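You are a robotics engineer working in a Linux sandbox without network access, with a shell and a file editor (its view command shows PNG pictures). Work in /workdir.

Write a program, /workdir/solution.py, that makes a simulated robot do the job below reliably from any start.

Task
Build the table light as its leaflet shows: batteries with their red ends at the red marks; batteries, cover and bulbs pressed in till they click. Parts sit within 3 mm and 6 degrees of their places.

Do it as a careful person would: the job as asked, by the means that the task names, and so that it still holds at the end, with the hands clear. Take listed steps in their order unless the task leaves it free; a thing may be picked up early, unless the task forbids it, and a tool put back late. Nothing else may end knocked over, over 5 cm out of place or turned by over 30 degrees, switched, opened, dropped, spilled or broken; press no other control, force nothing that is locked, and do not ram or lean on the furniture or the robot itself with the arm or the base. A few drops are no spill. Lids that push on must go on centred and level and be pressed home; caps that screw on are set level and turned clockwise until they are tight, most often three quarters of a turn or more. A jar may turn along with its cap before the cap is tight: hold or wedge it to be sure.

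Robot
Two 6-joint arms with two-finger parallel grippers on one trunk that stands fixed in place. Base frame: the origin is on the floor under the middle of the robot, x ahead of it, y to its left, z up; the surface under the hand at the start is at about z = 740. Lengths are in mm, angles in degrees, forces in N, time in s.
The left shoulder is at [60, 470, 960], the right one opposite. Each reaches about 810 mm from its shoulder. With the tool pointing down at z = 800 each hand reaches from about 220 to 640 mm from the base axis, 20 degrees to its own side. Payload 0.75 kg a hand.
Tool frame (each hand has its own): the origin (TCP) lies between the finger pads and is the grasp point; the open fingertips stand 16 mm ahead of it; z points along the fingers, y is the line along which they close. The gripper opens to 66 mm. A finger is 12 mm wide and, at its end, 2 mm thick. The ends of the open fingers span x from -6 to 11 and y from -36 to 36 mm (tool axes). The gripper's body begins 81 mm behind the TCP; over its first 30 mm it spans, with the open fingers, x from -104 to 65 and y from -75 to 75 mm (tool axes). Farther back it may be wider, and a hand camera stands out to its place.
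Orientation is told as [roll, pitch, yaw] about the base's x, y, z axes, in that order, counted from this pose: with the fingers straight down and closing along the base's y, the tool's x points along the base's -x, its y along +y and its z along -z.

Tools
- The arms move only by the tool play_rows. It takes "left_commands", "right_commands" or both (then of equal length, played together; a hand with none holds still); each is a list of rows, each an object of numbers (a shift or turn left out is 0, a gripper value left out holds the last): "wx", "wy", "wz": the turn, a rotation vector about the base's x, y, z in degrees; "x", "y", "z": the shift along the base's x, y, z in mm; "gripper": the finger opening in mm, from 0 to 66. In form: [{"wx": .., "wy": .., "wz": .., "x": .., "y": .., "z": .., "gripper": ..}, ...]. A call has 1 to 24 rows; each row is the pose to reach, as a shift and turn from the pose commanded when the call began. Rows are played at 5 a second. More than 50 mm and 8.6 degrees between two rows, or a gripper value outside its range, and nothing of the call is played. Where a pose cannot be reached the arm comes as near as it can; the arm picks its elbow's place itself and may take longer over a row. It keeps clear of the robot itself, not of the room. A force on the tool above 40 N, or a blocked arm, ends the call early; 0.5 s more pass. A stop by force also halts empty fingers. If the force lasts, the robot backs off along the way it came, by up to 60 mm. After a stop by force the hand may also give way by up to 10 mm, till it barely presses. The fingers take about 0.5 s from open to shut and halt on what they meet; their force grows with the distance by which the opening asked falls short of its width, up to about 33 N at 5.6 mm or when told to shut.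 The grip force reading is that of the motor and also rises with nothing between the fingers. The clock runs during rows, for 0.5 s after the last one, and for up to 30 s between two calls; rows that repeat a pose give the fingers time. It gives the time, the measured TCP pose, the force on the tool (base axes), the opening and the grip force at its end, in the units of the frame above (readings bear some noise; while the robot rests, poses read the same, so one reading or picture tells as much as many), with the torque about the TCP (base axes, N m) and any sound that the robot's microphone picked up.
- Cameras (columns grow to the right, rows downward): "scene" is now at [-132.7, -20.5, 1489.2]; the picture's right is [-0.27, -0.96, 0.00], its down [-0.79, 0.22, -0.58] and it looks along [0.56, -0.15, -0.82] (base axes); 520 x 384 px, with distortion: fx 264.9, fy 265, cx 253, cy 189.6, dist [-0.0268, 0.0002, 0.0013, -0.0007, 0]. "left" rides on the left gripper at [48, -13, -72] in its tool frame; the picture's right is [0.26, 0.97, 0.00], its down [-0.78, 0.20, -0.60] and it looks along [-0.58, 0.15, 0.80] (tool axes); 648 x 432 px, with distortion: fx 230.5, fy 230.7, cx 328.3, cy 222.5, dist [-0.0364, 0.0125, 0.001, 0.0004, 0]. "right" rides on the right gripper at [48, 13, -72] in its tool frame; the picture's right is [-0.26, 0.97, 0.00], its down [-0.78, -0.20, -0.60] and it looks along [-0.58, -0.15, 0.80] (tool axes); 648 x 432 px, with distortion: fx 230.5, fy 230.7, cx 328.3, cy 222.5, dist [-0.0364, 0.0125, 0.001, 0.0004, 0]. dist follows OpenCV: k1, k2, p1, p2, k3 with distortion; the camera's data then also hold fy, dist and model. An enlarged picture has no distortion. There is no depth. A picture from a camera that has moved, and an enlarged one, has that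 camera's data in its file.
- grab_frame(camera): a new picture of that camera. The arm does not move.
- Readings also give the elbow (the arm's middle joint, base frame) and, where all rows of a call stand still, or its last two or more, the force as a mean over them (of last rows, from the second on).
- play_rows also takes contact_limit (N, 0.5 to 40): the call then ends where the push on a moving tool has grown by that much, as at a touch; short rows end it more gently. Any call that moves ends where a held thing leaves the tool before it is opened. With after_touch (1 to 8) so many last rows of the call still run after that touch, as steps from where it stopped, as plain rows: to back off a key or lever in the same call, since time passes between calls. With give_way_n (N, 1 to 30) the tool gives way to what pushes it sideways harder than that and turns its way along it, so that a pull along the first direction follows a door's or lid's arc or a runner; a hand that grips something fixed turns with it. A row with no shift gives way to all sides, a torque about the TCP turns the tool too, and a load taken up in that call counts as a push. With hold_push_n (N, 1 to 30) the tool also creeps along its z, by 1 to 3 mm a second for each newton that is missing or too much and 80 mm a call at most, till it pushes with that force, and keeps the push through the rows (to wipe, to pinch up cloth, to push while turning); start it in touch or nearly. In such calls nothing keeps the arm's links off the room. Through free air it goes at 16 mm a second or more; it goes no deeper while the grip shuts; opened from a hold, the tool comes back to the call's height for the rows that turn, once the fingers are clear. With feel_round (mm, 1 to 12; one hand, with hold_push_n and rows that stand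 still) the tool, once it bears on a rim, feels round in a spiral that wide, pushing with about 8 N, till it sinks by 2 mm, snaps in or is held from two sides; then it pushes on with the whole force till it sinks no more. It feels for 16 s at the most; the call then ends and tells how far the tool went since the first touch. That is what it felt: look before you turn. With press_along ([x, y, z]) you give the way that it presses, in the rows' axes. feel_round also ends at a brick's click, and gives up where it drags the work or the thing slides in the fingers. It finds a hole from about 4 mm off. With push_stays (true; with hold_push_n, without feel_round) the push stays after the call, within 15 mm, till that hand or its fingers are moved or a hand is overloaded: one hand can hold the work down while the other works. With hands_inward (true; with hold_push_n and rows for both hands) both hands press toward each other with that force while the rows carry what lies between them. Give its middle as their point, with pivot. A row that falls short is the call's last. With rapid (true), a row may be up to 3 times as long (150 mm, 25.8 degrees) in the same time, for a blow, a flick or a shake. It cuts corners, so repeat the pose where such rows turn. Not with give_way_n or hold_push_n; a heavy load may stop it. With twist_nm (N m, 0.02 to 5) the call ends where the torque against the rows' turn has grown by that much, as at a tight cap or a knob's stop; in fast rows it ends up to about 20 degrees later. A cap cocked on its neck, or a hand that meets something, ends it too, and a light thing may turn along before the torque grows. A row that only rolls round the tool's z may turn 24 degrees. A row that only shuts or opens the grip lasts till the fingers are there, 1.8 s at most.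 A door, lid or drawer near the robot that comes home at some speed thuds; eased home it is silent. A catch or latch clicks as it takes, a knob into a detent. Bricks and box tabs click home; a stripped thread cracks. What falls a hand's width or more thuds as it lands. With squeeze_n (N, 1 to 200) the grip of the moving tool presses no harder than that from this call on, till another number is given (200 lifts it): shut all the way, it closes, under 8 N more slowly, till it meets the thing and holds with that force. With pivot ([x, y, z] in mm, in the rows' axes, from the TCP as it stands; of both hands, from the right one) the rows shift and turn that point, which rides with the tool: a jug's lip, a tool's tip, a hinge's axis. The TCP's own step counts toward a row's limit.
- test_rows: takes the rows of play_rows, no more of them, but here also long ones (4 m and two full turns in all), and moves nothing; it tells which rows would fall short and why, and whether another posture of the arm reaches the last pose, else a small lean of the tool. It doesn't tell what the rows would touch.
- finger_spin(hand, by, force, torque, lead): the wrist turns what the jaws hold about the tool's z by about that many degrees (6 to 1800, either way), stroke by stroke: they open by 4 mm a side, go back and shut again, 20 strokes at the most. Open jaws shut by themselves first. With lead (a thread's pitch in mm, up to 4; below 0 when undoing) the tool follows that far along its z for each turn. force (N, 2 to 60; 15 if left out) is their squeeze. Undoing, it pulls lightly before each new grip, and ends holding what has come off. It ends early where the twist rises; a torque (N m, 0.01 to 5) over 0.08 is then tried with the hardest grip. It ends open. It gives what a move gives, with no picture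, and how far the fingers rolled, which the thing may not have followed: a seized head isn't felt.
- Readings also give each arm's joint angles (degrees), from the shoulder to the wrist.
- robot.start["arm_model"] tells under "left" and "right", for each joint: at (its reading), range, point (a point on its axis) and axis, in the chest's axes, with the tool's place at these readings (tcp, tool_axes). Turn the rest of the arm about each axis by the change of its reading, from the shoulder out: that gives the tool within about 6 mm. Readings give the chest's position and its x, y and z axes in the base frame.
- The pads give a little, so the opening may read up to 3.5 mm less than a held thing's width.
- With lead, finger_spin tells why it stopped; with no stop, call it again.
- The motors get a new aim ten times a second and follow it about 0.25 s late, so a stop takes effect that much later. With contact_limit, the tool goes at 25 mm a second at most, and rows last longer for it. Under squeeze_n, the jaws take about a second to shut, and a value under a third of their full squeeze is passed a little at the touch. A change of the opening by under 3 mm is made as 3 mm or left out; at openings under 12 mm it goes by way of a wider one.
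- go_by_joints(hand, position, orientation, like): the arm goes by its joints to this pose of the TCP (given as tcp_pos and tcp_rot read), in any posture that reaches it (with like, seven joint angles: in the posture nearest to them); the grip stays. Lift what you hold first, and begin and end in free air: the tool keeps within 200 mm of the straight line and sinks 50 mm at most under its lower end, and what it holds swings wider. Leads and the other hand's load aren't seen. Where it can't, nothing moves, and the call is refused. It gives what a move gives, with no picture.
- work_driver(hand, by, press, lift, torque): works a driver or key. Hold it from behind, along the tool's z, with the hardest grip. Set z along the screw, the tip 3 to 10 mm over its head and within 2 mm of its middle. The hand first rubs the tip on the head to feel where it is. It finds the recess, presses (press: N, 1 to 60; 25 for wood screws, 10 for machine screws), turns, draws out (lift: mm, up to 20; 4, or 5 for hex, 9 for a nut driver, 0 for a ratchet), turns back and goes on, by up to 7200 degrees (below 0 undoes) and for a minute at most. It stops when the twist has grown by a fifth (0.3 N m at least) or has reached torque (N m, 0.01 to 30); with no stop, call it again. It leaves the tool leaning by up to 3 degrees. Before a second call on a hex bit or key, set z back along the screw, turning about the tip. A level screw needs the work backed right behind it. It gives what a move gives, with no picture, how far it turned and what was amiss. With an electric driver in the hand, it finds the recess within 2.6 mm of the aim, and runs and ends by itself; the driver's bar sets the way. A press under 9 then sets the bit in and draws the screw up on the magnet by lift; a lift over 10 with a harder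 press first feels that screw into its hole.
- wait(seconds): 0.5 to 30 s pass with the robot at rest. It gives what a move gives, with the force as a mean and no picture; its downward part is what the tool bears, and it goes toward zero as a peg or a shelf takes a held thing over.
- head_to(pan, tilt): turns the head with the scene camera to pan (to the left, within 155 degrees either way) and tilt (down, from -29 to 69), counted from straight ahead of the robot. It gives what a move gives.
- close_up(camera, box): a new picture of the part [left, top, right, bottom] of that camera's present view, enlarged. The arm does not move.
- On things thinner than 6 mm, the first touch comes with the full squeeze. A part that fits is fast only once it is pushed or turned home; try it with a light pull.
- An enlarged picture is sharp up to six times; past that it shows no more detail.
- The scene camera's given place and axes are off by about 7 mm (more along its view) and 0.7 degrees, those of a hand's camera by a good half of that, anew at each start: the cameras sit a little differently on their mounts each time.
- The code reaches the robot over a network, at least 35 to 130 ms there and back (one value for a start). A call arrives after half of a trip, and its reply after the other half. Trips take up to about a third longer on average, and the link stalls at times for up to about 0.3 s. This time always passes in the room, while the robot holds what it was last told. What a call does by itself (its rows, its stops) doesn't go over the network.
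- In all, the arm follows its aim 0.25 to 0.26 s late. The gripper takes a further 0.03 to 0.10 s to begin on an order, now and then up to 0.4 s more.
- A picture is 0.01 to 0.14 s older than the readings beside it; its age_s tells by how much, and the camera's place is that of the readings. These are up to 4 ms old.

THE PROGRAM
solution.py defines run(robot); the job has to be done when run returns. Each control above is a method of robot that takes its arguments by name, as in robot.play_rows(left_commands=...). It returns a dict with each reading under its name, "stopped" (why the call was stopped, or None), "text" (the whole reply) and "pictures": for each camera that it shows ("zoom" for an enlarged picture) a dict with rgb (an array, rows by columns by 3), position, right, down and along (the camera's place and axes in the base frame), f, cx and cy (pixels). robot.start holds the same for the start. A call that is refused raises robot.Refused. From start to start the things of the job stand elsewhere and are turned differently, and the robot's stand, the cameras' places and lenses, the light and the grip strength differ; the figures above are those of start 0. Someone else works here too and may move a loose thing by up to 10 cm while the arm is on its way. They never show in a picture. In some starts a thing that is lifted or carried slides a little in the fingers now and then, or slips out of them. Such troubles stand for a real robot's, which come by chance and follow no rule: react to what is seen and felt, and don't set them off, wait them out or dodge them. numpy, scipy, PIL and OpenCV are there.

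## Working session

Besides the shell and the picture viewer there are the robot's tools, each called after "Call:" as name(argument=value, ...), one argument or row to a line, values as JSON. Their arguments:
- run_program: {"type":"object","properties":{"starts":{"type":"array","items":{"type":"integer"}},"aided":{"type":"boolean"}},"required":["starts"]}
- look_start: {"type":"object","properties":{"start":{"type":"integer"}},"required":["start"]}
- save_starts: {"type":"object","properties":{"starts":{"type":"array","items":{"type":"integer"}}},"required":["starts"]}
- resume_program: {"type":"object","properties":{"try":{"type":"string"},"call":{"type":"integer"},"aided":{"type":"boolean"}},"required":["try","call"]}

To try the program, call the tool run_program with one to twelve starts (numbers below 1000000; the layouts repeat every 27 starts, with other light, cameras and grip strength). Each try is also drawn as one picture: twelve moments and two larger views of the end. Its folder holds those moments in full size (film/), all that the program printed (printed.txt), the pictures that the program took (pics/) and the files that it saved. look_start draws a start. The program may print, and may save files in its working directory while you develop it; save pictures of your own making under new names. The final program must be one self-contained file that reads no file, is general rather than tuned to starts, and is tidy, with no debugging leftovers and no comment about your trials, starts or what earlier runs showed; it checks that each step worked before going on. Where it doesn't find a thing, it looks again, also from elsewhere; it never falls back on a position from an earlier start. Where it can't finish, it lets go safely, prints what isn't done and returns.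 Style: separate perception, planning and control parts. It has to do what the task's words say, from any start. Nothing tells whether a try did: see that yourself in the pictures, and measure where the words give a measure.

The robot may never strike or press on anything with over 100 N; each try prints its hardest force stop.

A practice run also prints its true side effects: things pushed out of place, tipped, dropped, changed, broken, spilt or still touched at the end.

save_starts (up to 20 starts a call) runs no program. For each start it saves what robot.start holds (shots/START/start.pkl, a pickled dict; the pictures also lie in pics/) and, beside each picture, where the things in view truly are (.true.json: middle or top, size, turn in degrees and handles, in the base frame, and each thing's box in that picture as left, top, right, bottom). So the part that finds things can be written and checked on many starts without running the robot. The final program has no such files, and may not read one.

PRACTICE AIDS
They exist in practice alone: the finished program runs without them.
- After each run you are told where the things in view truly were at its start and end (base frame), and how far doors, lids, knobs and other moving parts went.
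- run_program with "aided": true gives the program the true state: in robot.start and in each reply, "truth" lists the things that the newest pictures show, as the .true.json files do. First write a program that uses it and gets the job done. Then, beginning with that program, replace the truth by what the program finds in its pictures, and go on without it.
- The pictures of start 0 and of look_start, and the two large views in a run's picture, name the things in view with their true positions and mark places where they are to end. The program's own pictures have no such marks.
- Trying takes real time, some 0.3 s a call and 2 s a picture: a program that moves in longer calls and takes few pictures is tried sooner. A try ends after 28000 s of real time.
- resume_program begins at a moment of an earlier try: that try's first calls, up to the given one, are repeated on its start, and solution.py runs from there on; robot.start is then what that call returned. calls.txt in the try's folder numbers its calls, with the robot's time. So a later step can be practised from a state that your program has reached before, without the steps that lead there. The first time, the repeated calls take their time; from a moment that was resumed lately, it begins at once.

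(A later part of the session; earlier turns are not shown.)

```bash
cd /workdir; cat src/k_plan.py
```

```text
# ======================================================================================
# Planning, part 2: how to hold a part, and with which arm to move it
# ======================================================================================

HOVER = 45.0
PADS = np.array([PAD_X, 0.0, 10.0])  # where the pads meet a part, in the tool frame
PICK_GAPS = {6.0: 0.0, 3.0: 0.6, 1.5: 2.2}  # room beside each pad, and what it costs
PUT_GAPS = {7.0: 0.0, 3.0: 0.3}
# A cover that lies too far off is gripped askew: by these leans and turns, with this room beside the pads.
SKEWS, SKEW_GAPS = [(6, 8), (12, 16), (18, 16), (24, 20)], {6.0: 1.0, 12.0: 1.2}
RELAY_COST = 2.5
FULL_SQUEEZE = 200.0


class Grip:
    """A way to hold a part: the tool's pose T in its frame, and the width between the pads."""

    def __init__(self, T, width, squeeze, cost):
        self.T, self.width, self.squeeze, self.cost = T, width, squeeze, cost


def grips_across(width, spot, depth, squeeze, costs):
    """Grips along the part's y, one for each tilt; at a tilt above 0 the camera is low. The pads
    meet the spot depth mm ahead of the TCP, a thin part that lies with their lower corner."""
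    grips = []
    for tilt, cost in costs.items():
        R = about(1, -tilt) @ TOOL_DOWN
        corner = 2.6 * np.sign(tilt) * np.cos(np.radians(tilt)) * (abs(tilt) > 35 and width < 20)
        grips.append(Grip(pose(R, spot - R @ (PAD_X - corner, 0, depth)), width, squeeze, cost))
    return grips


def grips_endwise(length, depth, squeeze, cost):
    turns = [np.array([[0, 0, 1], [side, 0, 0], [0, side, 0]]) for side in (-1, 1)]
    return [Grip(pose(R, length / 2 * UP - R @ (PAD_X, 0, depth)), length, squeeze, cost) for R in turns]


def either_way(costs, extra=0.0):
    return {side * tilt: cost + extra * (side < 0) for tilt, cost in costs.items() for side in (1, -1)}


def grips_for(thing):
    if thing.name == "stem":
        dish = thing.shape.length - 16.5
        return (grips_across(39.0, dish * UP, 8.0, FULL_SQUEEZE, {
                    5: 0.4, 15: 0.1, 25: 0, 35: 0.1, 43: 0.3, 50: 0.4, 57: 0.5, 65: 0.8, 75: 1.1, 90: 1.2,
                    -15: 1.0, -55: 1.2, -65: 1.2, -75: 1.3, -90: 1.3})
                + grips_across(14.8, (PEG + dish) / 2 * UP, 10.0, FULL_SQUEEZE,
                               either_way({75: 1.3, 90: 1.2, 105: 1.2, 120: 1.3, 135: 1.5})))
    if thing.name == "bulb":
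        return (grips_across(15.0, 24.5 * UP, 11.2, FULL_SQUEEZE, {
                    10: 0, 30: 0, 45: 0.2, 55: 0, 62: 0.05, 70: 0.2, 80: 0.5, 90: 0.9, -45: 0.7, -60: 0.6,
                    -70: 0.7, -80: 0.9, -90: 0.9, **either_way({105: 1, 120: 1, 135: 1.2})})
                + grips_across(13.4, 12.0 * UP, 11.6, 15, either_way({70: 1.6, 90: 1.5, 110: 1.6}))
                + grips_endwise(BULB.length, 12.5, 12, 1.0))
    if thing.name == "battery":
        return (grips_across(14.0, 24.5 * UP, 11.2, FULL_SQUEEZE,
                             either_way({90 + lean: (lean / 45) ** 2 for lean in range(-50, 51, 10)}))
                + [grip for z in (9.0, 40.0) for grip in grips_across(14.0, z * UP, 11.2, FULL_SQUEEZE, either_way({90: 1.2}))]
                + grips_endwise(BATTERY_WITH_NUB, 12.0, 20, 0.5))
    if thing.name == "cover":
        return grips_across(29.0, 13 * UP, 9.0, FULL_SQUEEZE, {tilt: (tilt / 45) ** 2 for tilt in range(-45, 46, 9)})
    if thing.name == "base":
        width, height = (29.0, 41) if thing.shape is COVERED_BASE else (21.9, 37)
        return [grip for x in (0, -49, 49) for grip in grips_across(
            width, np.array([x, HOLDER_Y, height]), 13.0, FULL_SQUEEZE,
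            {tilt: (tilt / 60) ** 2 + abs(x) / 40 for tilt in range(-50, 51, 10)})]
    return grips_across(37.5, 28 * UP, 9.0, 12, {
        0: 0.1, 10: 0, 20: 0, 30: 0.15, 40: 0.4, 50: 0.9, 65: 1.2, 80: 1.6, -12: 0.4, -25: 0.7, -40: 0.85, -55: 1.2})


def spins(shape, step):
    """The turns about its z that leave a part looking the same."""
    return pose(about(2, np.arange(0, 360, step if isinstance(shape, Turned) else 180)))


def skewed(lean, turn):
    """The poses, in a cover's frame, that are off by these angles and still let a grip square it."""
    skews = [twist_pose(np.array([0, 0, lean / 6, side * lean, 0, way * turn]), 13 * UP)
             for side in (-1, 1) for way in (-1, 0, 1)]
    return (np.array(skews)[:, None] @ spins(COVER, 180)).reshape(-1, 4, 4)


def levelled(shape, T):
    """The pose of a part that looks as it does at T, with its y level if it is round."""
    if not isinstance(shape, Turned):
        return T
    return on_axis(T[:3, 3], T[:3, 2]) @ pose(about(2, np.degrees(np.arctan2(T[1, 2], T[0, 2]))))


def lying(shape):
    """The pose in which a round part lies on the plane z = 0, its middle over the origin."""
    z, r = np.array([spot for profile, _ in shape.pieces for spot in profile], float).T
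    rise = np.radians(np.arange(0, 25, 0.25))[:, None]
    heights = (r * np.cos(rise) - (z - shape.length / 2) * np.sin(rise)).max(axis=1)
    axis = np.array([np.cos(rise[heights.argmin(), 0]), 0, np.sin(rise[heights.argmin(), 0])])
    return on_axis(heights.min() * UP - shape.length / 2 * axis, axis)


def strain(q, leeway=0.0):
    """What it costs to work in a posture: near its limits an arm is hard to set finely."""
    room = np.minimum(q - JOINT_LOW, JOINT_HIGH - q)
    cost = np.exp(-np.maximum(room, 0) / 7).sum(axis=-1) + 0.25 * (q[..., 3] / 90) ** 2
    cost += 2.5 * np.exp(-np.maximum(q[..., 2] - JOINT_LOW[2], 0) / 7)  # a stretched arm has no reach to spare
    return np.where(room.min(axis=-1) > 2 - 0.4 * leeway, cost, np.inf)


def way_in(T):
    """The way up from tool poses that keeps a part midway between the fingers."""
    across = T[..., :3, 1]
    return unit(UP - across * across[..., 2:])


def pose_costs(arm, tools, openings, things=None, hover=HOVER, leeway=0.0):
    """What it costs to come down to each tool pose from hover mm above. The room counts only
    where things are given, and is taken as larger by the leeway."""
    costs = np.full(tools.shape[:-2], np.inf)
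    level = (np.abs(tools[..., 2, 1]) < 0.55) & (tools[..., 2, 2] < 0.05)
    tools, openings = tools[level], np.broadcast_to(openings, level.shape)[level]
    low, high = (arm.posture_for(shifted(tools, height * way_in(tools))) for height in (0, hover))
    cost = 2 * tools[:, 2, 1] ** 2 + (strain(low, leeway) + strain(high, leeway)) / 2
    cost[np.abs(high - low).max(axis=1) > 14 + hover / 4] = np.inf
    for miss in arm.misses:
        cost += np.exp(-(((tools - miss)[:, :3] / (0.5, 0.5, 0.5, 25)) ** 2).sum(axis=(1, 2)))
    for share in (0, 0.1, 0.28, 0.6, 1) if things else ():
        left = np.flatnonzero(np.isfinite(cost))
        if len(left):
            room = arm_gaps(arm, low[left] + share * (high - low)[left], openings[left], things)
            if share == 0.1:  # off the ground, what room there is lies beside the fingers
                cost[left] += 2 * np.exp(-np.maximum(room.min(axis=1) + leeway, 0))
            else:
                cost[left] += crowding(room + leeway, things) / (1 + 6 * share)
    costs[level] = cost
    return costs


class Reach:
    """For each grip of a part at the pose T: an arm's best tool pose there, the opening, and the
    cost. Gaps tell what each room beside the pads costs; turns, how a grip may be turned on the part."""

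    def __init__(self, arm, shape, T, grips, gaps, things, hover=HOVER, leeway=0.0, turns=None):
        turns = spins(shape, 10) if turns is None else turns
        tools = levelled(shape, T) @ turns @ np.array([grip.T for grip in grips])[:, None]
        self.costs, self.openings = np.full(len(grips), np.inf), np.zeros(len(grips))
        self.tools = tools[:, 0].copy()
        things = [*things, Thing("itself", shape, T, berth=-0.5, care=0.0)]
        for gap, extra in gaps.items():
            openings = np.minimum(np.array([grip.width for grip in grips]) + 2 * gap, FULL_OPENING)
            asked = np.flatnonzero(self.costs > extra + 0.4)
            costs = pose_costs(arm, tools[asked], openings[asked, None], things, hover, leeway) + extra
            for i, cost in zip(asked, costs):
                if cost.min() < self.costs[i]:
                    self.costs[i], self.tools[i], self.openings[i] = cost.min(), tools[i, cost.argmin()], openings[i]


def approaches(steps):
    """For each seat: the usual tool poses for filling it, in the base's frame, and what each costs
    among the parts that are in place by then."""
    parts = {seat: Thing(seat.name, seat.shape, seat.T) for step in steps for seat in step}
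    turns = {seat: (number, -seat.rank, parts[seat].top[2]) for number, step in enumerate(steps) for seat in step}
    found = {}
    for seat in parts:
        grips = [grip for grip in grips_for(seat) if grip.cost < (0.4 if seat.name == "stem" else 0.9)
                 and grip.width < 45 and (seat.name != "bulb" or grip.T[2, 2] > -0.6)]
        tools = levelled(seat.shape, seat.T) @ spins(seat.shape, 20) @ np.array([grip.T for grip in grips])[:, None]
        which, spin = np.nonzero((np.abs(tools[..., 2, 1]) < 0.1) & (tools[..., 2, 2] < 0))
        tools, grips = tools[which, spin], [grips[i] for i in which]
        things = [parts[other] for other in parts if other is not seat and turns[other] <= turns[seat]]
        skins = apply(tools, gripper_skin(np.array([grip.width + 6 for grip in grips])))
        tightness = np.minimum(crowding(gaps(skins, SKIN_PADS, things), things), 3.0) if things else 0.0
        found[seat] = tools, tightness + np.array([grip.cost for grip in grips])
    return found


class Spot:
    """Where to put a part: a pose, the thing whose sight guides it there, if any, and the heights
    as for a seat."""

    def __init__(self, T, guide=None, entry=0.0, clear=0.0, seat=None):
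        self.guide, self.entry, self.clear, self.seat = guide, entry, clear, seat
        self.local, self.hover = inv(guide.T) @ T if guide else T, clear + 28.0
        self.clicks, self.tolerance = (seat.clicks, seat.tolerance) if seat else (False, 0.5)

    @property
    def T(self):
        return self.guide.T @ self.local if self.guide else self.local


class Move:
    """A part's way to a spot: the arm, its grip, and the tool's pose and opening at the pick.
    Onward tells what each grip in each arm would cost from there on."""

    def __init__(self, cost, arm, part, grip, tool, opening, spot, onward):
        self.cost, self.arm, self.part, self.spot, self.onward = cost, arm, part, spot, onward
        self.grip, self.tool, self.opening = grip, tool, opening


class Planner:
    """Chooses arms, grips and spots."""

    def __init__(self, arms, bench, steps):
        self.arms, self.bench, self.base_weighed = list(arms), bench, None
        self.approaches = approaches(steps)

    def spot_of(self, seat):
        guide = seat.on.part if seat.on else self.bench.base
        return Spot(self.bench.base.T @ seat.T, guide, seat.entry, seat.clear, seat)

    def picks(self, part, leeway=0.0, step=10):
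        """Each arm's reach for a part where it lies; grips are tried all round it, step degrees apart."""
        ways = [(PICK_GAPS, spins(part.shape, step))]
        if leeway and part.name == "cover":
            ways += [(SKEW_GAPS, skewed(*skew)) for skew in SKEWS]
        for gaps_beside, turns in ways:
            picks = [Reach(arm, part.shape, part.T, grips_for(part), gaps_beside, self.bench.obstacles(but=part),
                           HOVER, leeway, turns) for arm in self.arms]
            if any(np.isfinite(pick.costs).any() for pick in picks):
                break
        return picks

    def puts(self, arm, part, spot, grips=None, leeway=0.0):
        grips = grips or grips_for(part)
        reach = Reach(arm, part.shape, spot.T, grips, PUT_GAPS, self.bench.obstacles(but=part), spot.hover, leeway)
        if spot.guide and part.name == "bulb":  # fingers on its collar would keep the pin from going in
            reach.costs[[apply(grip.T, PADS)[2] < 2 * PIN for grip in grips]] = np.inf
        if spot.guide and spot.guide.name == "stem":
            others = [Thing(part.name, part.shape, shifted(spot.T, spot.hover * UP)), *self.bench.riders]
            others.remove(spot.guide)
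            for i in np.flatnonzero(np.isfinite(reach.costs)):
                view = arm.view_from(shifted(reach.tools[i], spot.hover * UP))
                shown = len(visible_edges(view, spot.guide.shape, spot.guide.T, others))
                reach.costs[i] += 3 * np.exp(-shown / 20) if shown > 24 - 2 * leeway else np.inf
        return reach

    def put_pose(self, arm, part, spot, grip):
        """The tool's pose and its opening for putting a held part on the spot, or None."""
        for leeway in (0, 2, 4):
            reach = self.puts(arm, part, spot, [grip], leeway)
            if np.isfinite(reach.costs[0]):
                return reach.tools[0], reach.openings[0]
        return None

    def press_pose(self, arm, part, opening):
        """A pose of the tool, tilted a little from its present one, in which a face of the fingers'
        ends lies as flat as may be on the part's top; and the middle of that face."""
        tilts = np.arange(-16, 17, 4)
        turns = arm.tool[:3, :3] @ about(1, tilts)
        flatness = -turns[:, 2] @ PRESSING_FACES[:, 1].T
        points = PRESSING_FACES[flatness.argmax(axis=1), 0]
        tools = pose(turns, part.top - (turns @ points[..., None])[..., 0])
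        tools[:, 2, 3] += part.top[2] - apply(tools, FINGER_END.corners)[..., 2].min(axis=1)
        costs = pose_costs(arm, shifted(tools, -3 * UP), opening, self.bench.obstacles(but=part), 12.0, 2.0)
        best = np.minimum(costs + 45 * (1 - flatness.max(axis=1)), 99 + np.abs(tilts)).argmin()
        return tools[best], points[best]

    def seat_for(self, arm, part, grip):
        """The spot of the next seat to try a held part in, or None if this grip reaches none.
        The seat that is hardest for other grips is taken first."""
        spots = [self.spot_of(seat) for seat in self.bench.seats_for(part)]
        spots = [spot for spot in spots if self.puts(arm, part, spot, [grip], 1.0).costs[0] < 1.5 * RELAY_COST]
        return max(spots, key=lambda spot: np.minimum(self.puts(arm, part, spot).costs, 4).sum(), default=None)

    def rest_for(self, arm, part, grip, but):
        """The nearest other spot where a held part can wait, or None."""
        rests = [rest for rest in self.resting_spots(part) if np.linalg.norm(rest.T - but.T) > 30]
        holds = spins(part.shape, 30) @ grip.T
        rests.sort(key=lambda rest: pose_costs(arm, rest.T @ holds, 0.0).min() - (rest.guide is not None)
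                   + np.linalg.norm(rest.T[:3, 3] - part.centre) / 300)
        return next((rest for rest in rests[:25] if self.put_pose(arm, part, rest, grip) is not None), None)

    def _move(self, part, picks, onward, spot):
        """The cheapest move, from each arm's picks and what each grip in each arm costs further on."""
< truncated lines 275-282 >
...w seen; it keeps its grip if it can."""
        options = []
        for leeway, step in ((0.0, 10), (0.0, 2.5), (2.5, 2.5)):
            picks = self.picks(move.part, leeway, step)
            for pick in picks:
                change = [np.linalg.norm(twist_between(move.tool, T)) for T in pick.tools]
                pick.costs += 0.02 * np.minimum(change, 50) + 0.6 * leeway
            options.append(self._move(move.part, picks, move.onward, move.spot))
            if options[-1].cost < move.cost + 1.5:
                break
        return min((option for option in options if np.isfinite(option.cost)), key=lambda o: o.cost, default=None)

    def easing(self, move):
        """A level shift of the pick, as far as the grip allows one, that keeps the fingers from
        what they pass on their way down."""
        across = unit(move.tool[:3, 1] * [1, 1, 0])
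        play = np.clip((move.opening - move.grip.width) / 2 - 1.5, 0, 3)
        shifts = np.array([a * play * across + b * np.cross(UP, across)
                           for a in np.linspace(-1, 1, 5) for b in np.linspace(-3.6, 3.6, 7)])
        ways = shifts[:, None] + np.array([3, 7, 13, 20])[:, None] * way_in(move.tool)
        room = arm_gaps(move.arm, move.arm.posture_for(shifted(move.tool, ways.reshape(-1, 3))), move.opening,
                        self.bench.obstacles(but=move.part)).reshape(len(shifts), -1).min(axis=1)
        note('~easing', room=room[17], best=room.max())  #D
        return shifts[(np.minimum(room, 4) - 0.35 * np.linalg.norm(shifts, axis=1)).argmax()]

    def look_posture(self, move, failed=()):
        """A posture near the pick from which the part shows well, unlike those that have failed."""
        arm, part, things = move.arm, move.part, self.bench.obstacles()
        hover = shifted(move.tool, HOVER * way_in(move.tool))
        tools = np.array([hover] + [shifted(move.tool @ pose(p=(-x, 0, -z)), up * UP)
                                    for x in (-12, 8, 28) for z in (25, 45, 70) for up in (10, 35)])
        q = arm.posture_for(tools)
        room = arm_gaps(arm, q, FULL_OPENING, things).min(axis=1)
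        others = self.bench.sight_blockers(but=part)
        shown = np.array([len(visible_edges(arm.view_from(T), part.shape, part.T, others)) for T in tools])
        score = shown / max(shown.max(), 1) - np.linalg.norm(tools[:, :3, 3] - hover[:3, 3], axis=1) / 250
        score -= np.maximum(8 - room, 0) / 5 + np.maximum(3 - joint_room(q), 0)
        score -= sum(np.exp(-np.abs(q - other).max(axis=1) / 10) for other in failed)
        return q[score.argmax()]

    def next_move(self, seats, leeway=0.0):
        """The next move toward filling the seats, or None. The parts are shared out so that all
        seats together cost least."""
        wanted = [seat.rank for part in self.bench.loose for seat in self.bench.seats_for(part) if seat in seats]
        rank, ends = max(wanted, default=None), {}
        for seat in seats:
            for part in [part for part in self.bench.loose if part.shape is seat.shape][:1]:
                ends[seat] = np.array([self.puts(arm, part, self.spot_of(seat), leeway=leeway).costs
                                       for arm in self.arms])
        later = sum(np.min([np.minimum(ends[seat], 3.5) for seat in ends if seat.rank == other], axis=0)
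                    for other in {seat.rank for seat in ends} - {rank})
        ends = {seat: cost + 0.3 * later for seat, cost in ends.items() if seat.rank == rank}
        seats = list(ends)
        parts = [part for part in self.bench.loose if set(self.bench.seats_for(part)) & set(seats)]
        picks = {part: self.picks(part, leeway) for part in parts}
        moves = {(part, seat): self._move(part, picks[part], ends[seat], self.spot_of(seat))
                 for part in parts for seat in seats if part.shape is seat.shape}
        costs = np.array([[min(moves[part, seat].cost, 9) if (part, seat) in moves else 99 for seat in seats]
                          for part in parts]).reshape(len(parts), len(seats))
        pairs = [(parts[i], seats[k]) for i, k in zip(*linear_sum_assignment(costs)) if costs[i, k] < 99]

        def turn(part, seat):
            """Low and awkward seats come early, and parts that are awkward to pick up late."""
            pick = min(9, *(reach.costs.min() for reach in picks[part]))
            height = apply(seat.T, part.corners)[:, 2].max()
            return (pick + min(moves[part, seat].cost, 9)) / 2 - 2 * min(ends[seat].min(), 4) + height / 6

        for part, seat in sorted(pairs, key=lambda pair: turn(*pair)):
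            options = [moves[part, seat]]
            if options[0].cost > 1.5 * RELAY_COST:
                options.append(self.relay(part, picks[part], ends[seat], tight=leeway > 0))
            best = min(options, key=lambda move: move.cost)
            if np.isfinite(best.cost):
                return best
        return None

    def resting_spots(self, part, tight=False):
        """Free places where the part can wait: holes of the racks, and level ground on or between
        the mats. Tight ones leave less room round the part, and are sought closely where both arms reach."""
        bench, spots = self.bench, []
        others = [thing for thing in bench.obstacles(but=part) if thing not in (TABLE, bench.mat, bench.tray)]
        holes, depth = {"stem": (RACK_HOLES, PEG), "bulb": (SMALL_RACK_HOLES, PIN)}.get(part.name, ([], 0))
        for hole in holes:
            hole = apply(bench.tray.T, hole)
            if all(other.distance(hole + [[0, 0, 5], [0, 0, 45]]).min() > 22 for other in others):
                spots.append(Spot(pose(p=hole - depth * UP), bench.tray, depth, depth))
        upright = part.name == "cover" or "shade" in part.name
        front, margin = bench.tray.centre[0] - (190 if tight else 165), 6 if tight else 12
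        grid = [(x, y) for x in np.arange(front + 25, front + 330, 30)
                for y in np.arange(bench.mat.centre[1] - 90, bench.tray.centre[1] + 125, 30)]
        grid += [(x, y) for x in np.arange(front + 15, 530, 20) for y in range(-130, 131, 10) if tight]
        yaws = range(0, 1 if "shade" in part.name else 180 if upright else 360, 45)
        places = np.array([(x, y, yaw) for x, y in grid for yaw in yaws])
        at_rest = np.eye(4) if upright else lying(part.shape)
        corners = apply(at_rest, part.corners)
        lo, hi = corners.min(axis=0) - margin, corners.max(axis=0) + margin
        ground = np.array([(x, y, 0.0) for x in np.linspace(lo[0], hi[0], 8) for y in np.linspace(lo[1], hi[1], 4)])
        points = apply(flat_pose(*places.T), ground)
        floor = bench.floor(points)
        points[..., 2] = floor + 8
        berths = [36 if other in bench.clutter else margin - 4 for other in others]
        free = (np.ptp(floor, axis=1) == 0) & (floor[:, 0] < TABLE_Z + BOARD_TOP)
        free &= (points[..., 0].min(axis=1) > front) & (gaps(points, np.zeros(len(ground)), others) > berths).all(axis=1)
        return spots + [Spot(T) for T in flat_pose(*places[free].T, floor[free, 0]) @ at_rest]

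    def relay(self, part, picks, ends, tight):
        """The first move of the cheapest way over one or two resting spots, given what each grip in
        each arm costs at the end. A spot's room is reckoned only once the way leads over it."""
        grips, rests = grips_for(part), self.resting_spots(part, tight)
        own = np.array([grip.cost for grip in grips])
        first = np.array([pick.costs for pick in picks]) + own
        if not (rests and np.isfinite(first).any() and np.isfinite(ends).any()):
            return self._move(part, picks, np.inf, None)
        holds = spins(part.shape, 30) @ np.array([grip.T for grip in grips])[:, None]
        there = np.array([[pose_costs(arm, rest.T @ holds, 0.0).min(axis=1) for arm in self.arms] for rest in rests])
        there, known = there + 0.5, np.zeros(len(rests), bool)
        for attempt in range(60):
            doubt = np.where(known, 0.0, attempt / 30)
            last = (there + own + ends).min(axis=(1, 2)) + RELAY_COST + doubt
            hops = there + last[:, None, None]
            onward = (there + own + np.minimum(ends, hops.min(axis=0))).reshape(len(rests), -1)
            totals = (there + first).min(axis=(1, 2)) + onward.min(axis=1) + doubt
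            i = totals.argmin()
            a, g = np.unravel_index(onward[i].argmin(), ends.shape)
            way = [i] if ends[a, g] <= hops[:, a, g].min() else [i, hops[:, a, g].argmin()]
            if not np.isfinite(totals[i]) or known[way].all():
                return self._move(part, picks, there[i] + onward[i].min() + RELAY_COST, rests[i])
            for k in (k for k in way if not known[k]):
                there[k], known[k] = [self.puts(arm, part, rests[k]).costs for arm in self.arms], True
        return self._move(part, picks, np.inf, None)

    def clearing_move(self, part):
        """A move that takes the part well away from where it is, or None."""
        picks = self.picks(part)
        rests = [rest for rest in self.resting_spots(part) if np.linalg.norm(rest.T[:2, 3] - part.centre[:2]) > 110]
        rests.sort(key=lambda rest: (rest.guide is None, np.linalg.norm(rest.T[:2, 3] - part.centre[:2])))
        moves = [self._move(part, picks, [self.puts(arm, part, rest).costs for arm in self.arms], rest)
                 for rest in rests[:5] + rests[5:200:13]]
        return min((move for move in moves if np.isfinite(move.cost)), key=lambda move: move.cost, default=None)

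    def securing_move(self):
        """An easy move for a bulb that a nudge could roll off the tray's front edge and the table, or None."""
        tray = self.bench.tray
        perched = [part for part in self.bench.loose if part.name == "bulb" and part.centre[2] > TABLE_Z + 11
                   and apply(inv(tray.T), part.centre)[0] < tray.corners[:, 0].min() + 8]
        return next((move for move in map(self.clearing_move, perched) if move and move.cost < 3.5), None)

    def in_the_way(self, seats):
        """The loose things that stand near the seats or the parts for them, the nearest first."""
        parts = [part for part in self.bench.loose if any(part.shape is seat.shape for seat in seats)]
        points = np.array([part.centre for part in parts] + [self.spot_of(seat).T[:3, 3] for seat in seats])
        near = {other: np.linalg.norm((points - other.centre)[:, :2], axis=1).min() - other.middle[2]
                for other in self.bench.loose if parts and other not in parts}
        return sorted((other for other in near if near[other] < 70), key=near.get)

    def base_cost(self, places, seats):
        """How hard the seats would be to fill with the base at each of the places."""
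        total = np.zeros(len(places))
        for seat in seats:
            local, own = self.approaches[seat]
            tools, costs = places[:, None] @ local, [np.full(len(places), 8.0)]
            for arm in self.arms:
                cost = strain(arm.posture_for(shifted(tools, 20 * UP))) + own
                cost[apply(tools, HAND_CORNERS)[..., 0].min(axis=-1) < 190] = np.inf
                nearer = "right" if seat.name == "cover" or "shade" in seat.name else "left"
                relay = RELAY_COST * (arm.hand != nearer) * (1 + (seat.name == "cover"))
                costs.append(np.sort(cost, axis=1)[:, :2].clip(0, 6).mean(axis=1) + relay)
            total += np.min(costs, axis=0)
        return total

    def base_fits(self, places, margin):
        """Whether the base, at each of the places, stays so far from the other things."""
        bench = self.bench
        rim = np.vstack([outline_edges((-125, 125), (-55, 55), z, ANY, 8)[:, :3] for z in (5, 28)])
        things = [bench.tray, bench.mat, bench.leaflet, *bench.loose]
        points = apply(places, rim)
        return ((gaps(points, np.zeros(len(rim)), things).min(axis=1) > margin)
                & (points[..., 0].min(axis=1) > max(bench.tray.centre[0] - 190, 215)))

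    def base_is_settled(self):
        """Whether the base is still about where no drag was found to be of use."""
        return self.base_weighed is not None and np.linalg.norm(twist_between(self.base_weighed, self.bench.base.T)) < 35

    def best_drag(self, least_gain, urgent=()):
        """The arm, its grip and the base's poses for a drag that eases the job, or None. Seats
        that are urgent count threefold."""
        bench, grips = self.bench, grips_for(self.bench.base)
        seats = [seat for seat in bench.seats if seat.part is None] + 2 * list(urgent)
        here = flat_place(bench.base.T)
        middle = (bench.tray.centre[1] + bench.mat.centre[1]) / 2
        places = np.array([(x, y, here[2] + turn) for x in np.arange(330, max(here[0], 450) + 1, 24)
                           for y in middle + np.arange(-100, 101, 20) for turn in range(-90, 91, 15)])
        places = places[self.base_fits(flat_pose(*places.T), 9)]
        effort = np.linalg.norm((places - here) / (200, 200, 45), axis=1)
        costs = self.base_cost(flat_pose(*places.T), seats) + effort
        limit = self.base_cost(bench.base.T[None], seats)[0] - least_gain
        flipped = pose(about(2, 180.0), (2 * PAD_X, 0, 0))
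        grips += [Grip(grip.T @ flipped, grip.width, grip.squeeze, grip.cost) for grip in grips]
        riders = bench.riders
        skins = apply(bench.base.T @ np.array([grip.T for grip in grips]), gripper_skin(grips[0].width + 10))
        room = gaps(skins, np.zeros(skins.shape[1]), [TABLE] + [part for part in riders if part.name != "cover"]).min(axis=1)
        grips = [grip for grip, gap in zip(grips, room) if gap > 1.5]
        holds = np.array([grip.T for grip in grips])
        things = [thing for thing in bench.obstacles(but=bench.base) if thing not in riders]
        snug = next((gap for gap in (4, 0) if self.base_fits(bench.base.T[None], gap)[0]), -3)
        for i in np.argsort(costs)[:150]:
            if costs[i] > limit or not grips:
                break
            for turn_from in (0.0, 0.5):
                share = np.linspace(0, 1, 13)[:, None]
                share = np.c_[share, share, np.clip((share - turn_from) / (1 - turn_from), 0, 1)]
                path = flat_pose(*(here + share * (places[i] - here)).T)
                if not self.base_fits(path[1:], snug).all():
                    continue
                for arm in self.arms:
                    tools = path[None, ::3] @ holds[:, None]
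                    cost = pose_costs(arm, tools, grips[0].width + 10, things)
                    smooth = np.abs(np.diff(arm.posture_for(tools), axis=1)).max(axis=(1, 2)) < 45
                    cost = np.where(smooth, cost.max(axis=1), np.inf) + [grip.cost for grip in grips]
                    if np.isfinite(cost.min()):
                        return arm, grips[cost.argmin()], path
        self.base_weighed = bench.base.T
        return None
```

```bash
cd /workdir; cat tools/show.py | head -40; cat src/i_find.py
```

```text
"""show.py RUN n1 n2 ...: overlays of noted views -> v/a.png"""
exec(open('/workdir/tools/lib.py').read())
def unpack(fn):
    class U(pickle.Unpickler):
        def persistent_load(s,k): return None if k.startswith('_N') else eval(k,globals())
    return U(open(fn,'rb')).load()
def rundir(r): return (_g.glob(f"/workdir/runs/{r}")+_g.glob(f"/workdir/runs/{r}".replace("_","_start"))+_g.glob(f"/workdir/runs/{r}*"))[0]
def noted(r,n): return unpack(_g.glob(f'{rundir(r)}/dbg/{int(n):04d}_*.pkl')[0])
if __name__=='__main__':
    ims=[]; r=sys.argv[1]; W=int(os.environ.get('W',500))
    for n in sys.argv[2:]:
        if '_' in n: r=n; continue
        D=noted(r,n); v=D['view']; v.rgb=np.clip((v.rgb/255.)**.75*265,0,255).astype(np.uint8)
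        im=draw(v,[] if os.environ.get('RAW') else [visible_edges(v,t.shape,t.T,[o for o in D['others'] if o.name!=t.name or t.name=='stem' and np.linalg.norm(o.centre-t.centre)>15]) for t in D['things']],W/v.size[0]); cv2.putText(im,n,(3,14),0,.5,(0,0,255),1); ims.append(im)
    sheet(ims,min(len(ims),max(1,1500//W)))
def stream(fn):
    with open(fn,'rb') as f:
        while True:
            try: yield pickle.load(f)
            except EOFError: return


# ======================================================================================
# Perception, part 5: finding the things
# ======================================================================================

ROW_SLOPE = 0.2  # how the row of lights sinks toward the right in the leaflet's drawing
FOUND_AGAIN, SURE, TRUSTED, LIKELY = 2.0, 0.65, 0.47, 0.28  # grades of a part's credit
ON_TABLE = spread(15, 15, 10, 1.0, 1.0, 4)
RANGE_ERRORS = (0.0, -0.02, 0.02)  # shares by which a thing may look farther from the scene camera than it is


class Blob:
    """A patch of a picture, laid out on the level plane at height z."""

    def __init__(self, view, outline, z):
        flat = view.at_height(outline, z)[:, :2].astype(np.float32)
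        (x, y), sides, turn = cv2.minAreaRect(flat)
        self.centre, self.area = np.array([x, y, z]), cv2.contourArea(flat)
        self.length, self.width = max(sides), min(sides)
        self.yaw = turn if sides[0] >= sides[1] else turn + 90
        self.outline, self.pixel = outline, outline.mean(axis=0)


def blobs(view, mask, z):
    outlines, family = cv2.findContours(mask.astype(np.uint8), cv2.RETR_CCOMP, cv2.CHAIN_APPROX_NONE)
    found = [Blob(view, outline[:, 0].astype(float), z) for i, outline in enumerate(outlines)
             if len(outline) > 10 and family[0, i, 3] < 0]
    return [blob for blob in found if on_bench(blob.centre)]


def on_bench(point):
    return 150 < point[0] < 800 and abs(point[1]) < 720


def tidy_mask(mask, close, erase):
    """The mask with gaps of so many pixels closed, and then specks of so many erased."""
    mask = mask.astype(np.uint8)
    for operation, size in ((cv2.MORPH_CLOSE, close), (cv2.MORPH_OPEN, erase)):
        size = 2 * int(size / 2) + 1
        mask = cv2.morphologyEx(mask, operation, cv2.getStructuringElement(cv2.MORPH_ELLIPSE, (size, size)))
    return mask


def on_table(view, T):
    """The level pose on the table that the view shows where it shows T."""
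    return flat_pose(*view.at_height(view.project(T[:3, 3]), TABLE_Z)[:2], flat_place(T)[2])


def best_fit(view, name, shape, poses, radius, keep=3, lean=np.eye(4)):
    """The thing on the table that fits the view best, from a number of rough poses, with its fit."""
    thing = Thing(name, shape, np.eye(4))
    slid = sorted((slide_pose(view, thing, T @ lean, (), radius, 4.0) for T in poses), key=lambda s: -s[0])
    fits = []
    for farther in RANGE_ERRORS:
        for _, T in slid[:keep]:
            T = on_table(view, T) @ lean
            thing.T = shifted(T, farther * (apply(T, thing.middle) - view.eye))
            fits.append(track(thing, [view], (), ON_TABLE))
        if any(fit.share > 0.75 and fit.count > 60 for fit in fits):
            break
    fit = max(fits, key=lambda fit: fit.share * min(fit.count, 100), default=None)
    if fit is None or fit.share < 0.55:
        return None, None
    thing.T = flat_pose(*flat_place(fit.T)) @ lean
    return thing, fit


def find_base(view, shape):
    """The base, from the black battery holder on it."""
    grey = view.blurred().max(axis=2)
    bench = [(x, y, TABLE_Z) for x in range(320, 600, 20) for y in range(-300, 300, 20)]
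    level = np.median(sample(grey, view.project(bench)[None]))
    holders = [blob for share in (0.3, 0.42)
               for blob in blobs(view, tidy_mask(grey < share * level, 7, 5), TABLE_Z + 37)
               if 85 < blob.length < 150 and blob.width < 50]
    poses = [flat_pose(*blob.centre[:2], blob.yaw + turn) @ pose(p=(0, -HOLDER_Y, 0))
             for blob in holders for turn in (0, 180)]
    return best_fit(view, "base", shape, poses, 16)


def refind_base(view, shape, T):
    """The fit of the base near the pose T where it was, else anywhere; None if it does not show."""
    x, y, yaw = flat_place(T)
    searches = [lambda: best_fit(view, "base", shape, [flat_pose(x, y, yaw + turn) for turn in (0, -7, 7)], 30, 2),
                lambda: find_base(view, shape),
                lambda: best_fit(view, "base", shape, [flat_pose(x + dx, y + dy, yaw + turn) for dx in (-50, 50)
                                                       for dy in (-50, 50) for turn in (-18, -9, 0, 9, 18)], 70)]
    fits = []
    for search in searches:
        fits += filter(None, search()[1:])
        if any(fit.share > 0.7 for fit in fits):
            break
    return max(fits, key=lambda fit: fit.share, default=None)


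def refind_mat(view, mat):
    """The fit of a mat round where it was; None if it does not show."""
    x, y, yaw = flat_place(mat.T)
    return best_fit(view, mat.name, mat.shape, [flat_pose(x, y, yaw + turn) for turn in (0, -8, 8)], 110, 1)[1]


def find_mat(view, name, shape, ys):
    poses = [flat_pose(x, y, 0) for x in range(370, 620, 60) for y in ys]
    return best_fit(view, name, shape, poses, 45, keep=4)


def find_leaflet(view):
    poses = [flat_pose(x, y, yaw) for x in range(600, 830, 70) for y in range(-300, 260, 60) for yaw in (-5, 5)]
    return best_fit(view, "leaflet", LEAFLET, poses, 50, keep=4, lean=LEAFLET_LEAN)


def read_leaflet(view, leaflet):
    """The shades' colours and the stems' lengths along the base's x, from the leaflet's picture of
    the finished light; None if that does not show."""
    across, up = np.meshgrid(np.arange(0, -105, -0.5), np.arange(10, 135, 0.5))
    points = apply(leaflet.T, np.stack([0 * up, across, up], axis=-1).reshape(-1, 3))
    paper = points[::97]
    painting = Painting(view, paper, np.full(paper.shape, 0.9), [leaflet])
    likely, found = PAINT_TABLE[painting.codes_at(points)].reshape(*up.shape, -1), []
    for colour in SHADES:
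        count, _, sizes, middles = cv2.connectedComponentsWithStats(
            tidy_mask(likely[..., PAINT[colour]] > 0.5, 5, 9))
        if count < 2:
            return None
        found.append((*middles[1 + sizes[1:, cv2.CC_STAT_AREA].argmax()] / 2, colour))
    along, height, colours = zip(*sorted(found))
    if np.abs(np.diff(along) / np.mean(np.diff(along)) - 1).max() > 0.35:
        return None
    ranks = np.argsort(np.argsort(np.array(height) + ROW_SLOPE * np.array(along)))
    return colours, [KIT_STEMS[rank] for rank in ranks]


def find_fingers(views, said_mount):
    """The fit of a hand's open fingers, in its tool frame with the camera where it is said to be."""
    own = [View(view.rgb, view.f, view.centre, said_mount) for view in views]
    jaws = Thing("jaws", JAWS, np.eye(4))
    J = lever(said_mount[:3, 3], jaws.centre) @ block_diag(said_mount[:3, :3], said_mount[:3, :3])
    doubt = J @ spread(3.5, 3.5, 6, 0.4, 0.4, 0.4) @ J.T
    starts = [slide_pose(view, jaws, pose(p=depth * said_mount[:3, 2]), (), 10, 0.8)
              for view in own for depth in range(-15, 16, 3)]
    starts.sort(key=lambda start: -start[0])
    return max((align(jaws, own, (), doubt, 2.0, start) for _, start in starts[:5]), key=lambda fit: fit.share)


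def on_axis(origin, axis):
    """A pose at the origin whose z is the axis."""
    return pose(rot(turn_between(UP, axis)), origin)


def directions(count):
    """So many directions, spread evenly; the first is straight up."""
    z, turn = np.linspace(1, -1, count), 2.39996 * np.arange(count)
    return np.c_[np.sqrt(1 - z * z) * np.cos(turn), np.sqrt(1 - z * z) * np.sin(turn), z]


def heap(blob):
    """A stand-in for an unknown thing, as wide as its patch and narrowing upward."""
    half, height = np.array([blob.length, blob.width]) / 2, min(0.45 * blob.width, 80)
    steps = [((-k * half[0], k * half[0]), (-k * half[1], k * half[1]), (0, h * height))
             for k, h in ((0.8, 0.35), (0.6, 1.0))]
    return Thing("clutter", Blocks([], plain=steps), flat_pose(*blob.centre[:2], blob.yaw), berth=-6.0)


class Kind:
    """A kind of turned part: a stencil for each of its sizes; the patches that give one away, as
    (paint, least and most area, distance from the part's top); the tilts at which it comes to
    rest; and the likeness that it usually has."""

    def __init__(self, name, shapes, paints, clues, rests, usual, hollow=0.0):
        self.name, self.clues, self.rests, self.usual = name, clues, np.array(rests, float), usual
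        self.stencils = [Stencil(shape, paints, hollow) for shape in shapes]

    def rested(self, axes):
        """The axes, tipped to the nearest tilt at which the part rests."""
        tilt = np.radians(self.rests[np.abs(angle_between(axes, UP)[:, None] - self.rests).argmin(axis=1)])
        return np.c_[unit(axes[:, :2]) * np.sin(tilt)[:, None], np.cos(tilt)]


KINDS = {kind.name: kind for kind in [
    Kind("battery", [BATTERY], ["blue", "red"], [("red", 50, 330, 7), ("blue", 120, 800, 32)], [90], 0.85),
    Kind("bulb", [BULB], [None, "collar", "glass"], [("collar", 25, 220, 26), ("glass", 90, 420, 12)],
         [0, 86], 0.75),
    Kind("stem", STEMS.values(), ["yellow"] * 3 + ["black"] * 2,
         [("black", 150, 1200, 9), ("yellow", 300, 2400, 35)], [0, 72, 79], 0.65),
    *[Kind(colour + " shade", [shape], [colour], [(colour, 400, 3200, 20)], [0, 90], 0.8, hollow=17.0)
      for colour, shape in SHADES.items()]]}


def refit(part, views, others, doubt):
    """The best fit of a part's edges, begun where it is believed to be or with it at rest there."""
    axis = KINDS[part.name].rested(part.T[None, :3, 2])[0]
    at_rest = twist_pose(np.r_[0, 0, 0, turn_between(part.T[:3, 2], axis)], part.centre) @ part.T
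    return max((align(part, views, others, doubt, 4.0, start) for start in (at_rest, part.T)),
               key=lambda fit: fit.share)


class Search:
    """Looks for loose parts in a set of views."""

    def __init__(self, bench, views):
        self.bench, self.chance = bench, np.random.default_rng(0)
        scenery = (bench.tray, bench.base, bench.leaflet)
        self.paintings = [Painting(view, *bench.swatches(), scenery) for view in views]
        for painting in self.paintings:
            painting.blank(bench.base, bench.base.shape.solids[1:])
            for part in bench.parts:
                painting.blank(part)

    def find(self, kind, wanted):
        """Adds up to so many parts of the kind to the bench, and gives them."""
        found, doubtful = [], []
        for view, pixel, below_top in self._clues(kind):
            if len(found) == wanted:
                break
            part = self._best_at(kind, view, pixel, below_top)
            if part is not None and self.bench.has_room_for(part):
                (found if part.credit > SURE else doubtful).append(part)
                if part.credit > SURE:
                    self._keep(part)
        for part in sorted(doubtful, key=lambda part: -part.credit):
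            if len(found) < wanted and part.credit > LIKELY and self.bench.has_room_for(part):
                found.append(self._keep(part))
        self.rejected = [part for part in doubtful if self.bench.has_room_for(part)]  #D
        return found

    def find_cover(self):
        views, fits = [painting.view for painting in self.paintings], []
        for painting in self.paintings:
            for blob in blobs(painting.view, tidy_mask(painting.share("black", "collar") > 0.5, 7, 7), TABLE_Z + 20):
                if 95 < blob.length < 170 and 22 < blob.width < 70 and not any(fit.share > 0.75 for fit in fits):
                    cover = Thing("cover", COVER, flat_pose(*blob.centre[:2], blob.yaw, self.bench.floor(blob.centre)))
                    fits.append(align(cover, views, self.bench.sight_blockers(), spread(8, 8, 4, 3, 3, 6), 9.0))
        fit = max(fits, key=lambda fit: fit.share * min(fit.count, 100), default=None)
        if fit is None or fit.share < 0.5:
            return []
        return [self._keep(Thing("cover", COVER, fit.T))]

    def find_clutter(self):
        """Adds a heap for each big thing on the bench that the first view shows and the kit lacks."""
        painting, bench = self.paintings[0], self.bench
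        foreign = painting.share("mat", "black", "red", "green", "purple", "blue") > 0.5
        foreign = foreign.astype(np.uint8)
        for thing in (bench.tray, bench.mat):
            outline = painting.view.project(apply(thing.T, thing.shape.solids[0].corners * [1.02, 1.03, 1]))
            cv2.fillConvexPoly(foreign, cv2.convexHull(outline.astype(np.int32)), 0)
        x, y = bench.tray.centre[:2]
        zone = [(x + dx, side, TABLE_Z) for dx in (-150, 230) for side in (bench.mat.centre[1], y + 410)]
        cv2.fillConvexPoly(foreign, cv2.convexHull(
            painting.view.project(apply(bench.leaflet.T, bench.leaflet.corners)).astype(np.int32)), 0)
        foreign &= cv2.fillConvexPoly(0 * foreign, cv2.convexHull(painting.view.project(zone).astype(np.int32)), 1)
        for blob in blobs(painting.view, tidy_mask(foreign, 9, 21), TABLE_Z + 15):
            if blob.area > 3800:
                bench.clutter.append(heap(blob))

    def _keep(self, part):
        for painting in self.paintings:
            painting.blank(part)
        self.bench.parts.append(part)
        return part

    def _clues(self, kind):
        for paint, least, most, below_top in kind.clues:
            for painting in self.paintings:
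                view = painting.view
                for blob in blobs(view, tidy_mask(painting.share(paint) > 0.5, 5, 3), TABLE_Z + 20):
                    area = cv2.contourArea(blob.outline.astype(np.float32)) / view.scale(blob.centre) ** 2
                    u, v = blob.outline.astype(int).T
                    if least < area < most and np.mean(painting.codes[v, u] == UNSEEN) < 0.6:
                        yield view, blob.pixel, below_top

    def _afloat(self, shape, tops, axes):
        """How far the part would be above what is under it, and above the table."""
        z, r = np.array([spot for profile, _ in shape.pieces for spot in profile], float).T
        spots = tops[:, None] + (z[:, None] - shape.length) * axes[:, None]
        lowest = spots[..., 2] - r * np.sqrt(np.maximum(1 - axes[:, 2:] ** 2, 0))
        floor = np.minimum(self.bench.floor(spots), np.where(axes[:, 2:] > 0.9, TABLE_Z + MAT_TOP, np.inf))
        return (lowest - floor).min(axis=1), lowest.min(axis=1) - TABLE_Z

    def _score(self, kind, stencil, paintings, tops, axes):
        """The likeness, lowered where the part would lean, float or lie within the table or a rack."""
        over_floor, over_table = self._afloat(stencil.shape, tops, axes)
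        amiss = np.clip(over_floor - 2, 0, 20) / 40 + np.maximum(-over_table - 2, 0) / 15
        amiss += np.clip(-over_floor - 8, 0, 12) / 15
        amiss += 0.07 * np.minimum(angle_between(axes, kind.rested(axes)) / 6, 1)
        return stencil.likeness(paintings, tops - stencil.shape.length * axes, axes) / (1 + amiss)

    def _best_at(self, kind, view, pixel, below_top):
        """The part of that kind that best explains a patch at the pixel, with the credit that its
        colours and its edges give it."""
        heights = np.arange(TABLE_Z + 5, TABLE_Z + 45 + kind.stencils[-1].shape.length - below_top, 6)
        anchors = np.array([view.at_height(pixel, z) for z in heights])
        paintings = [painting for painting in self.paintings if painting.view.shows(anchors).any()]
        ways = directions(110)[:55 + 55 * ("shade" not in kind.name)]
        axes = np.repeat(ways, len(anchors), axis=0)
        tops = np.tile(anchors, (len(ways), 1)) + below_top * axes
        score = kind.stencils[0].likeness(paintings, tops - kind.stencils[0].shape.length * axes, axes)
        best = (score - 0.0005 * tops[:, 2]).argmax()
        if score[best] < 0.25:
            return None
        climbs = [self._climb(kind, stencil, paintings, tops[best], axes[best]) for stencil in kind.stencils]
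        favour = {part: 1.0 if self.bench.needs(part.shape) else 0.8 for _, part in climbs}
        parts, least = [], 0.9 * max(score * favour[part] for score, part in climbs)
        for score, part in climbs:
            views = [painting.view for painting in paintings if painting.view.shows(part.centre).any()]
            if score > 0.3 and score * favour[part] > least and views:
                fit = refit(part, views, self.bench.sight_blockers(), spread(3, 3, 3, 7, 7, 7))
                part.T, part.credit = fit.T, min(score / kind.usual, 1) ** 1.5 * fit.share
                part.dbg=(round(score/kind.usual,2),round(fit.share,2))  #D
                parts.append(part)
        return max(parts, key=lambda part: part.credit * favour[part], default=None)

    def _climb(self, kind, stencil, paintings, top, axis):
        """Betters a pose by trying others round it; half of them are put at rest."""
        length = stencil.shape.length
        for size in (5.0, 4.0, 3.0, 2.0, 1.3, 0.8):
            steps = size * np.vstack([np.zeros(6), self.chance.normal(size=(119, 6)) * 0.7])
            axes = unit(length * axis + steps[:, :3] - 1.5 * steps[:, 3:])
            tops = top + steps[:, :3]
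            rested = kind.rested(axes[60:])
            tops[60:] += min(length, 40) / 2 * (rested - axes[60:])
            axes[60:] = rested
            tops[90:, 2] -= self._afloat(stencil.shape, tops[90:], axes[90:])[0]
            score = self._score(kind, stencil, paintings, tops, axes)
            top, axis = tops[score.argmax()], axes[score.argmax()]
        return score.max(), Thing(kind.name, stencil.shape, on_axis(top - length * axis, axis))
```

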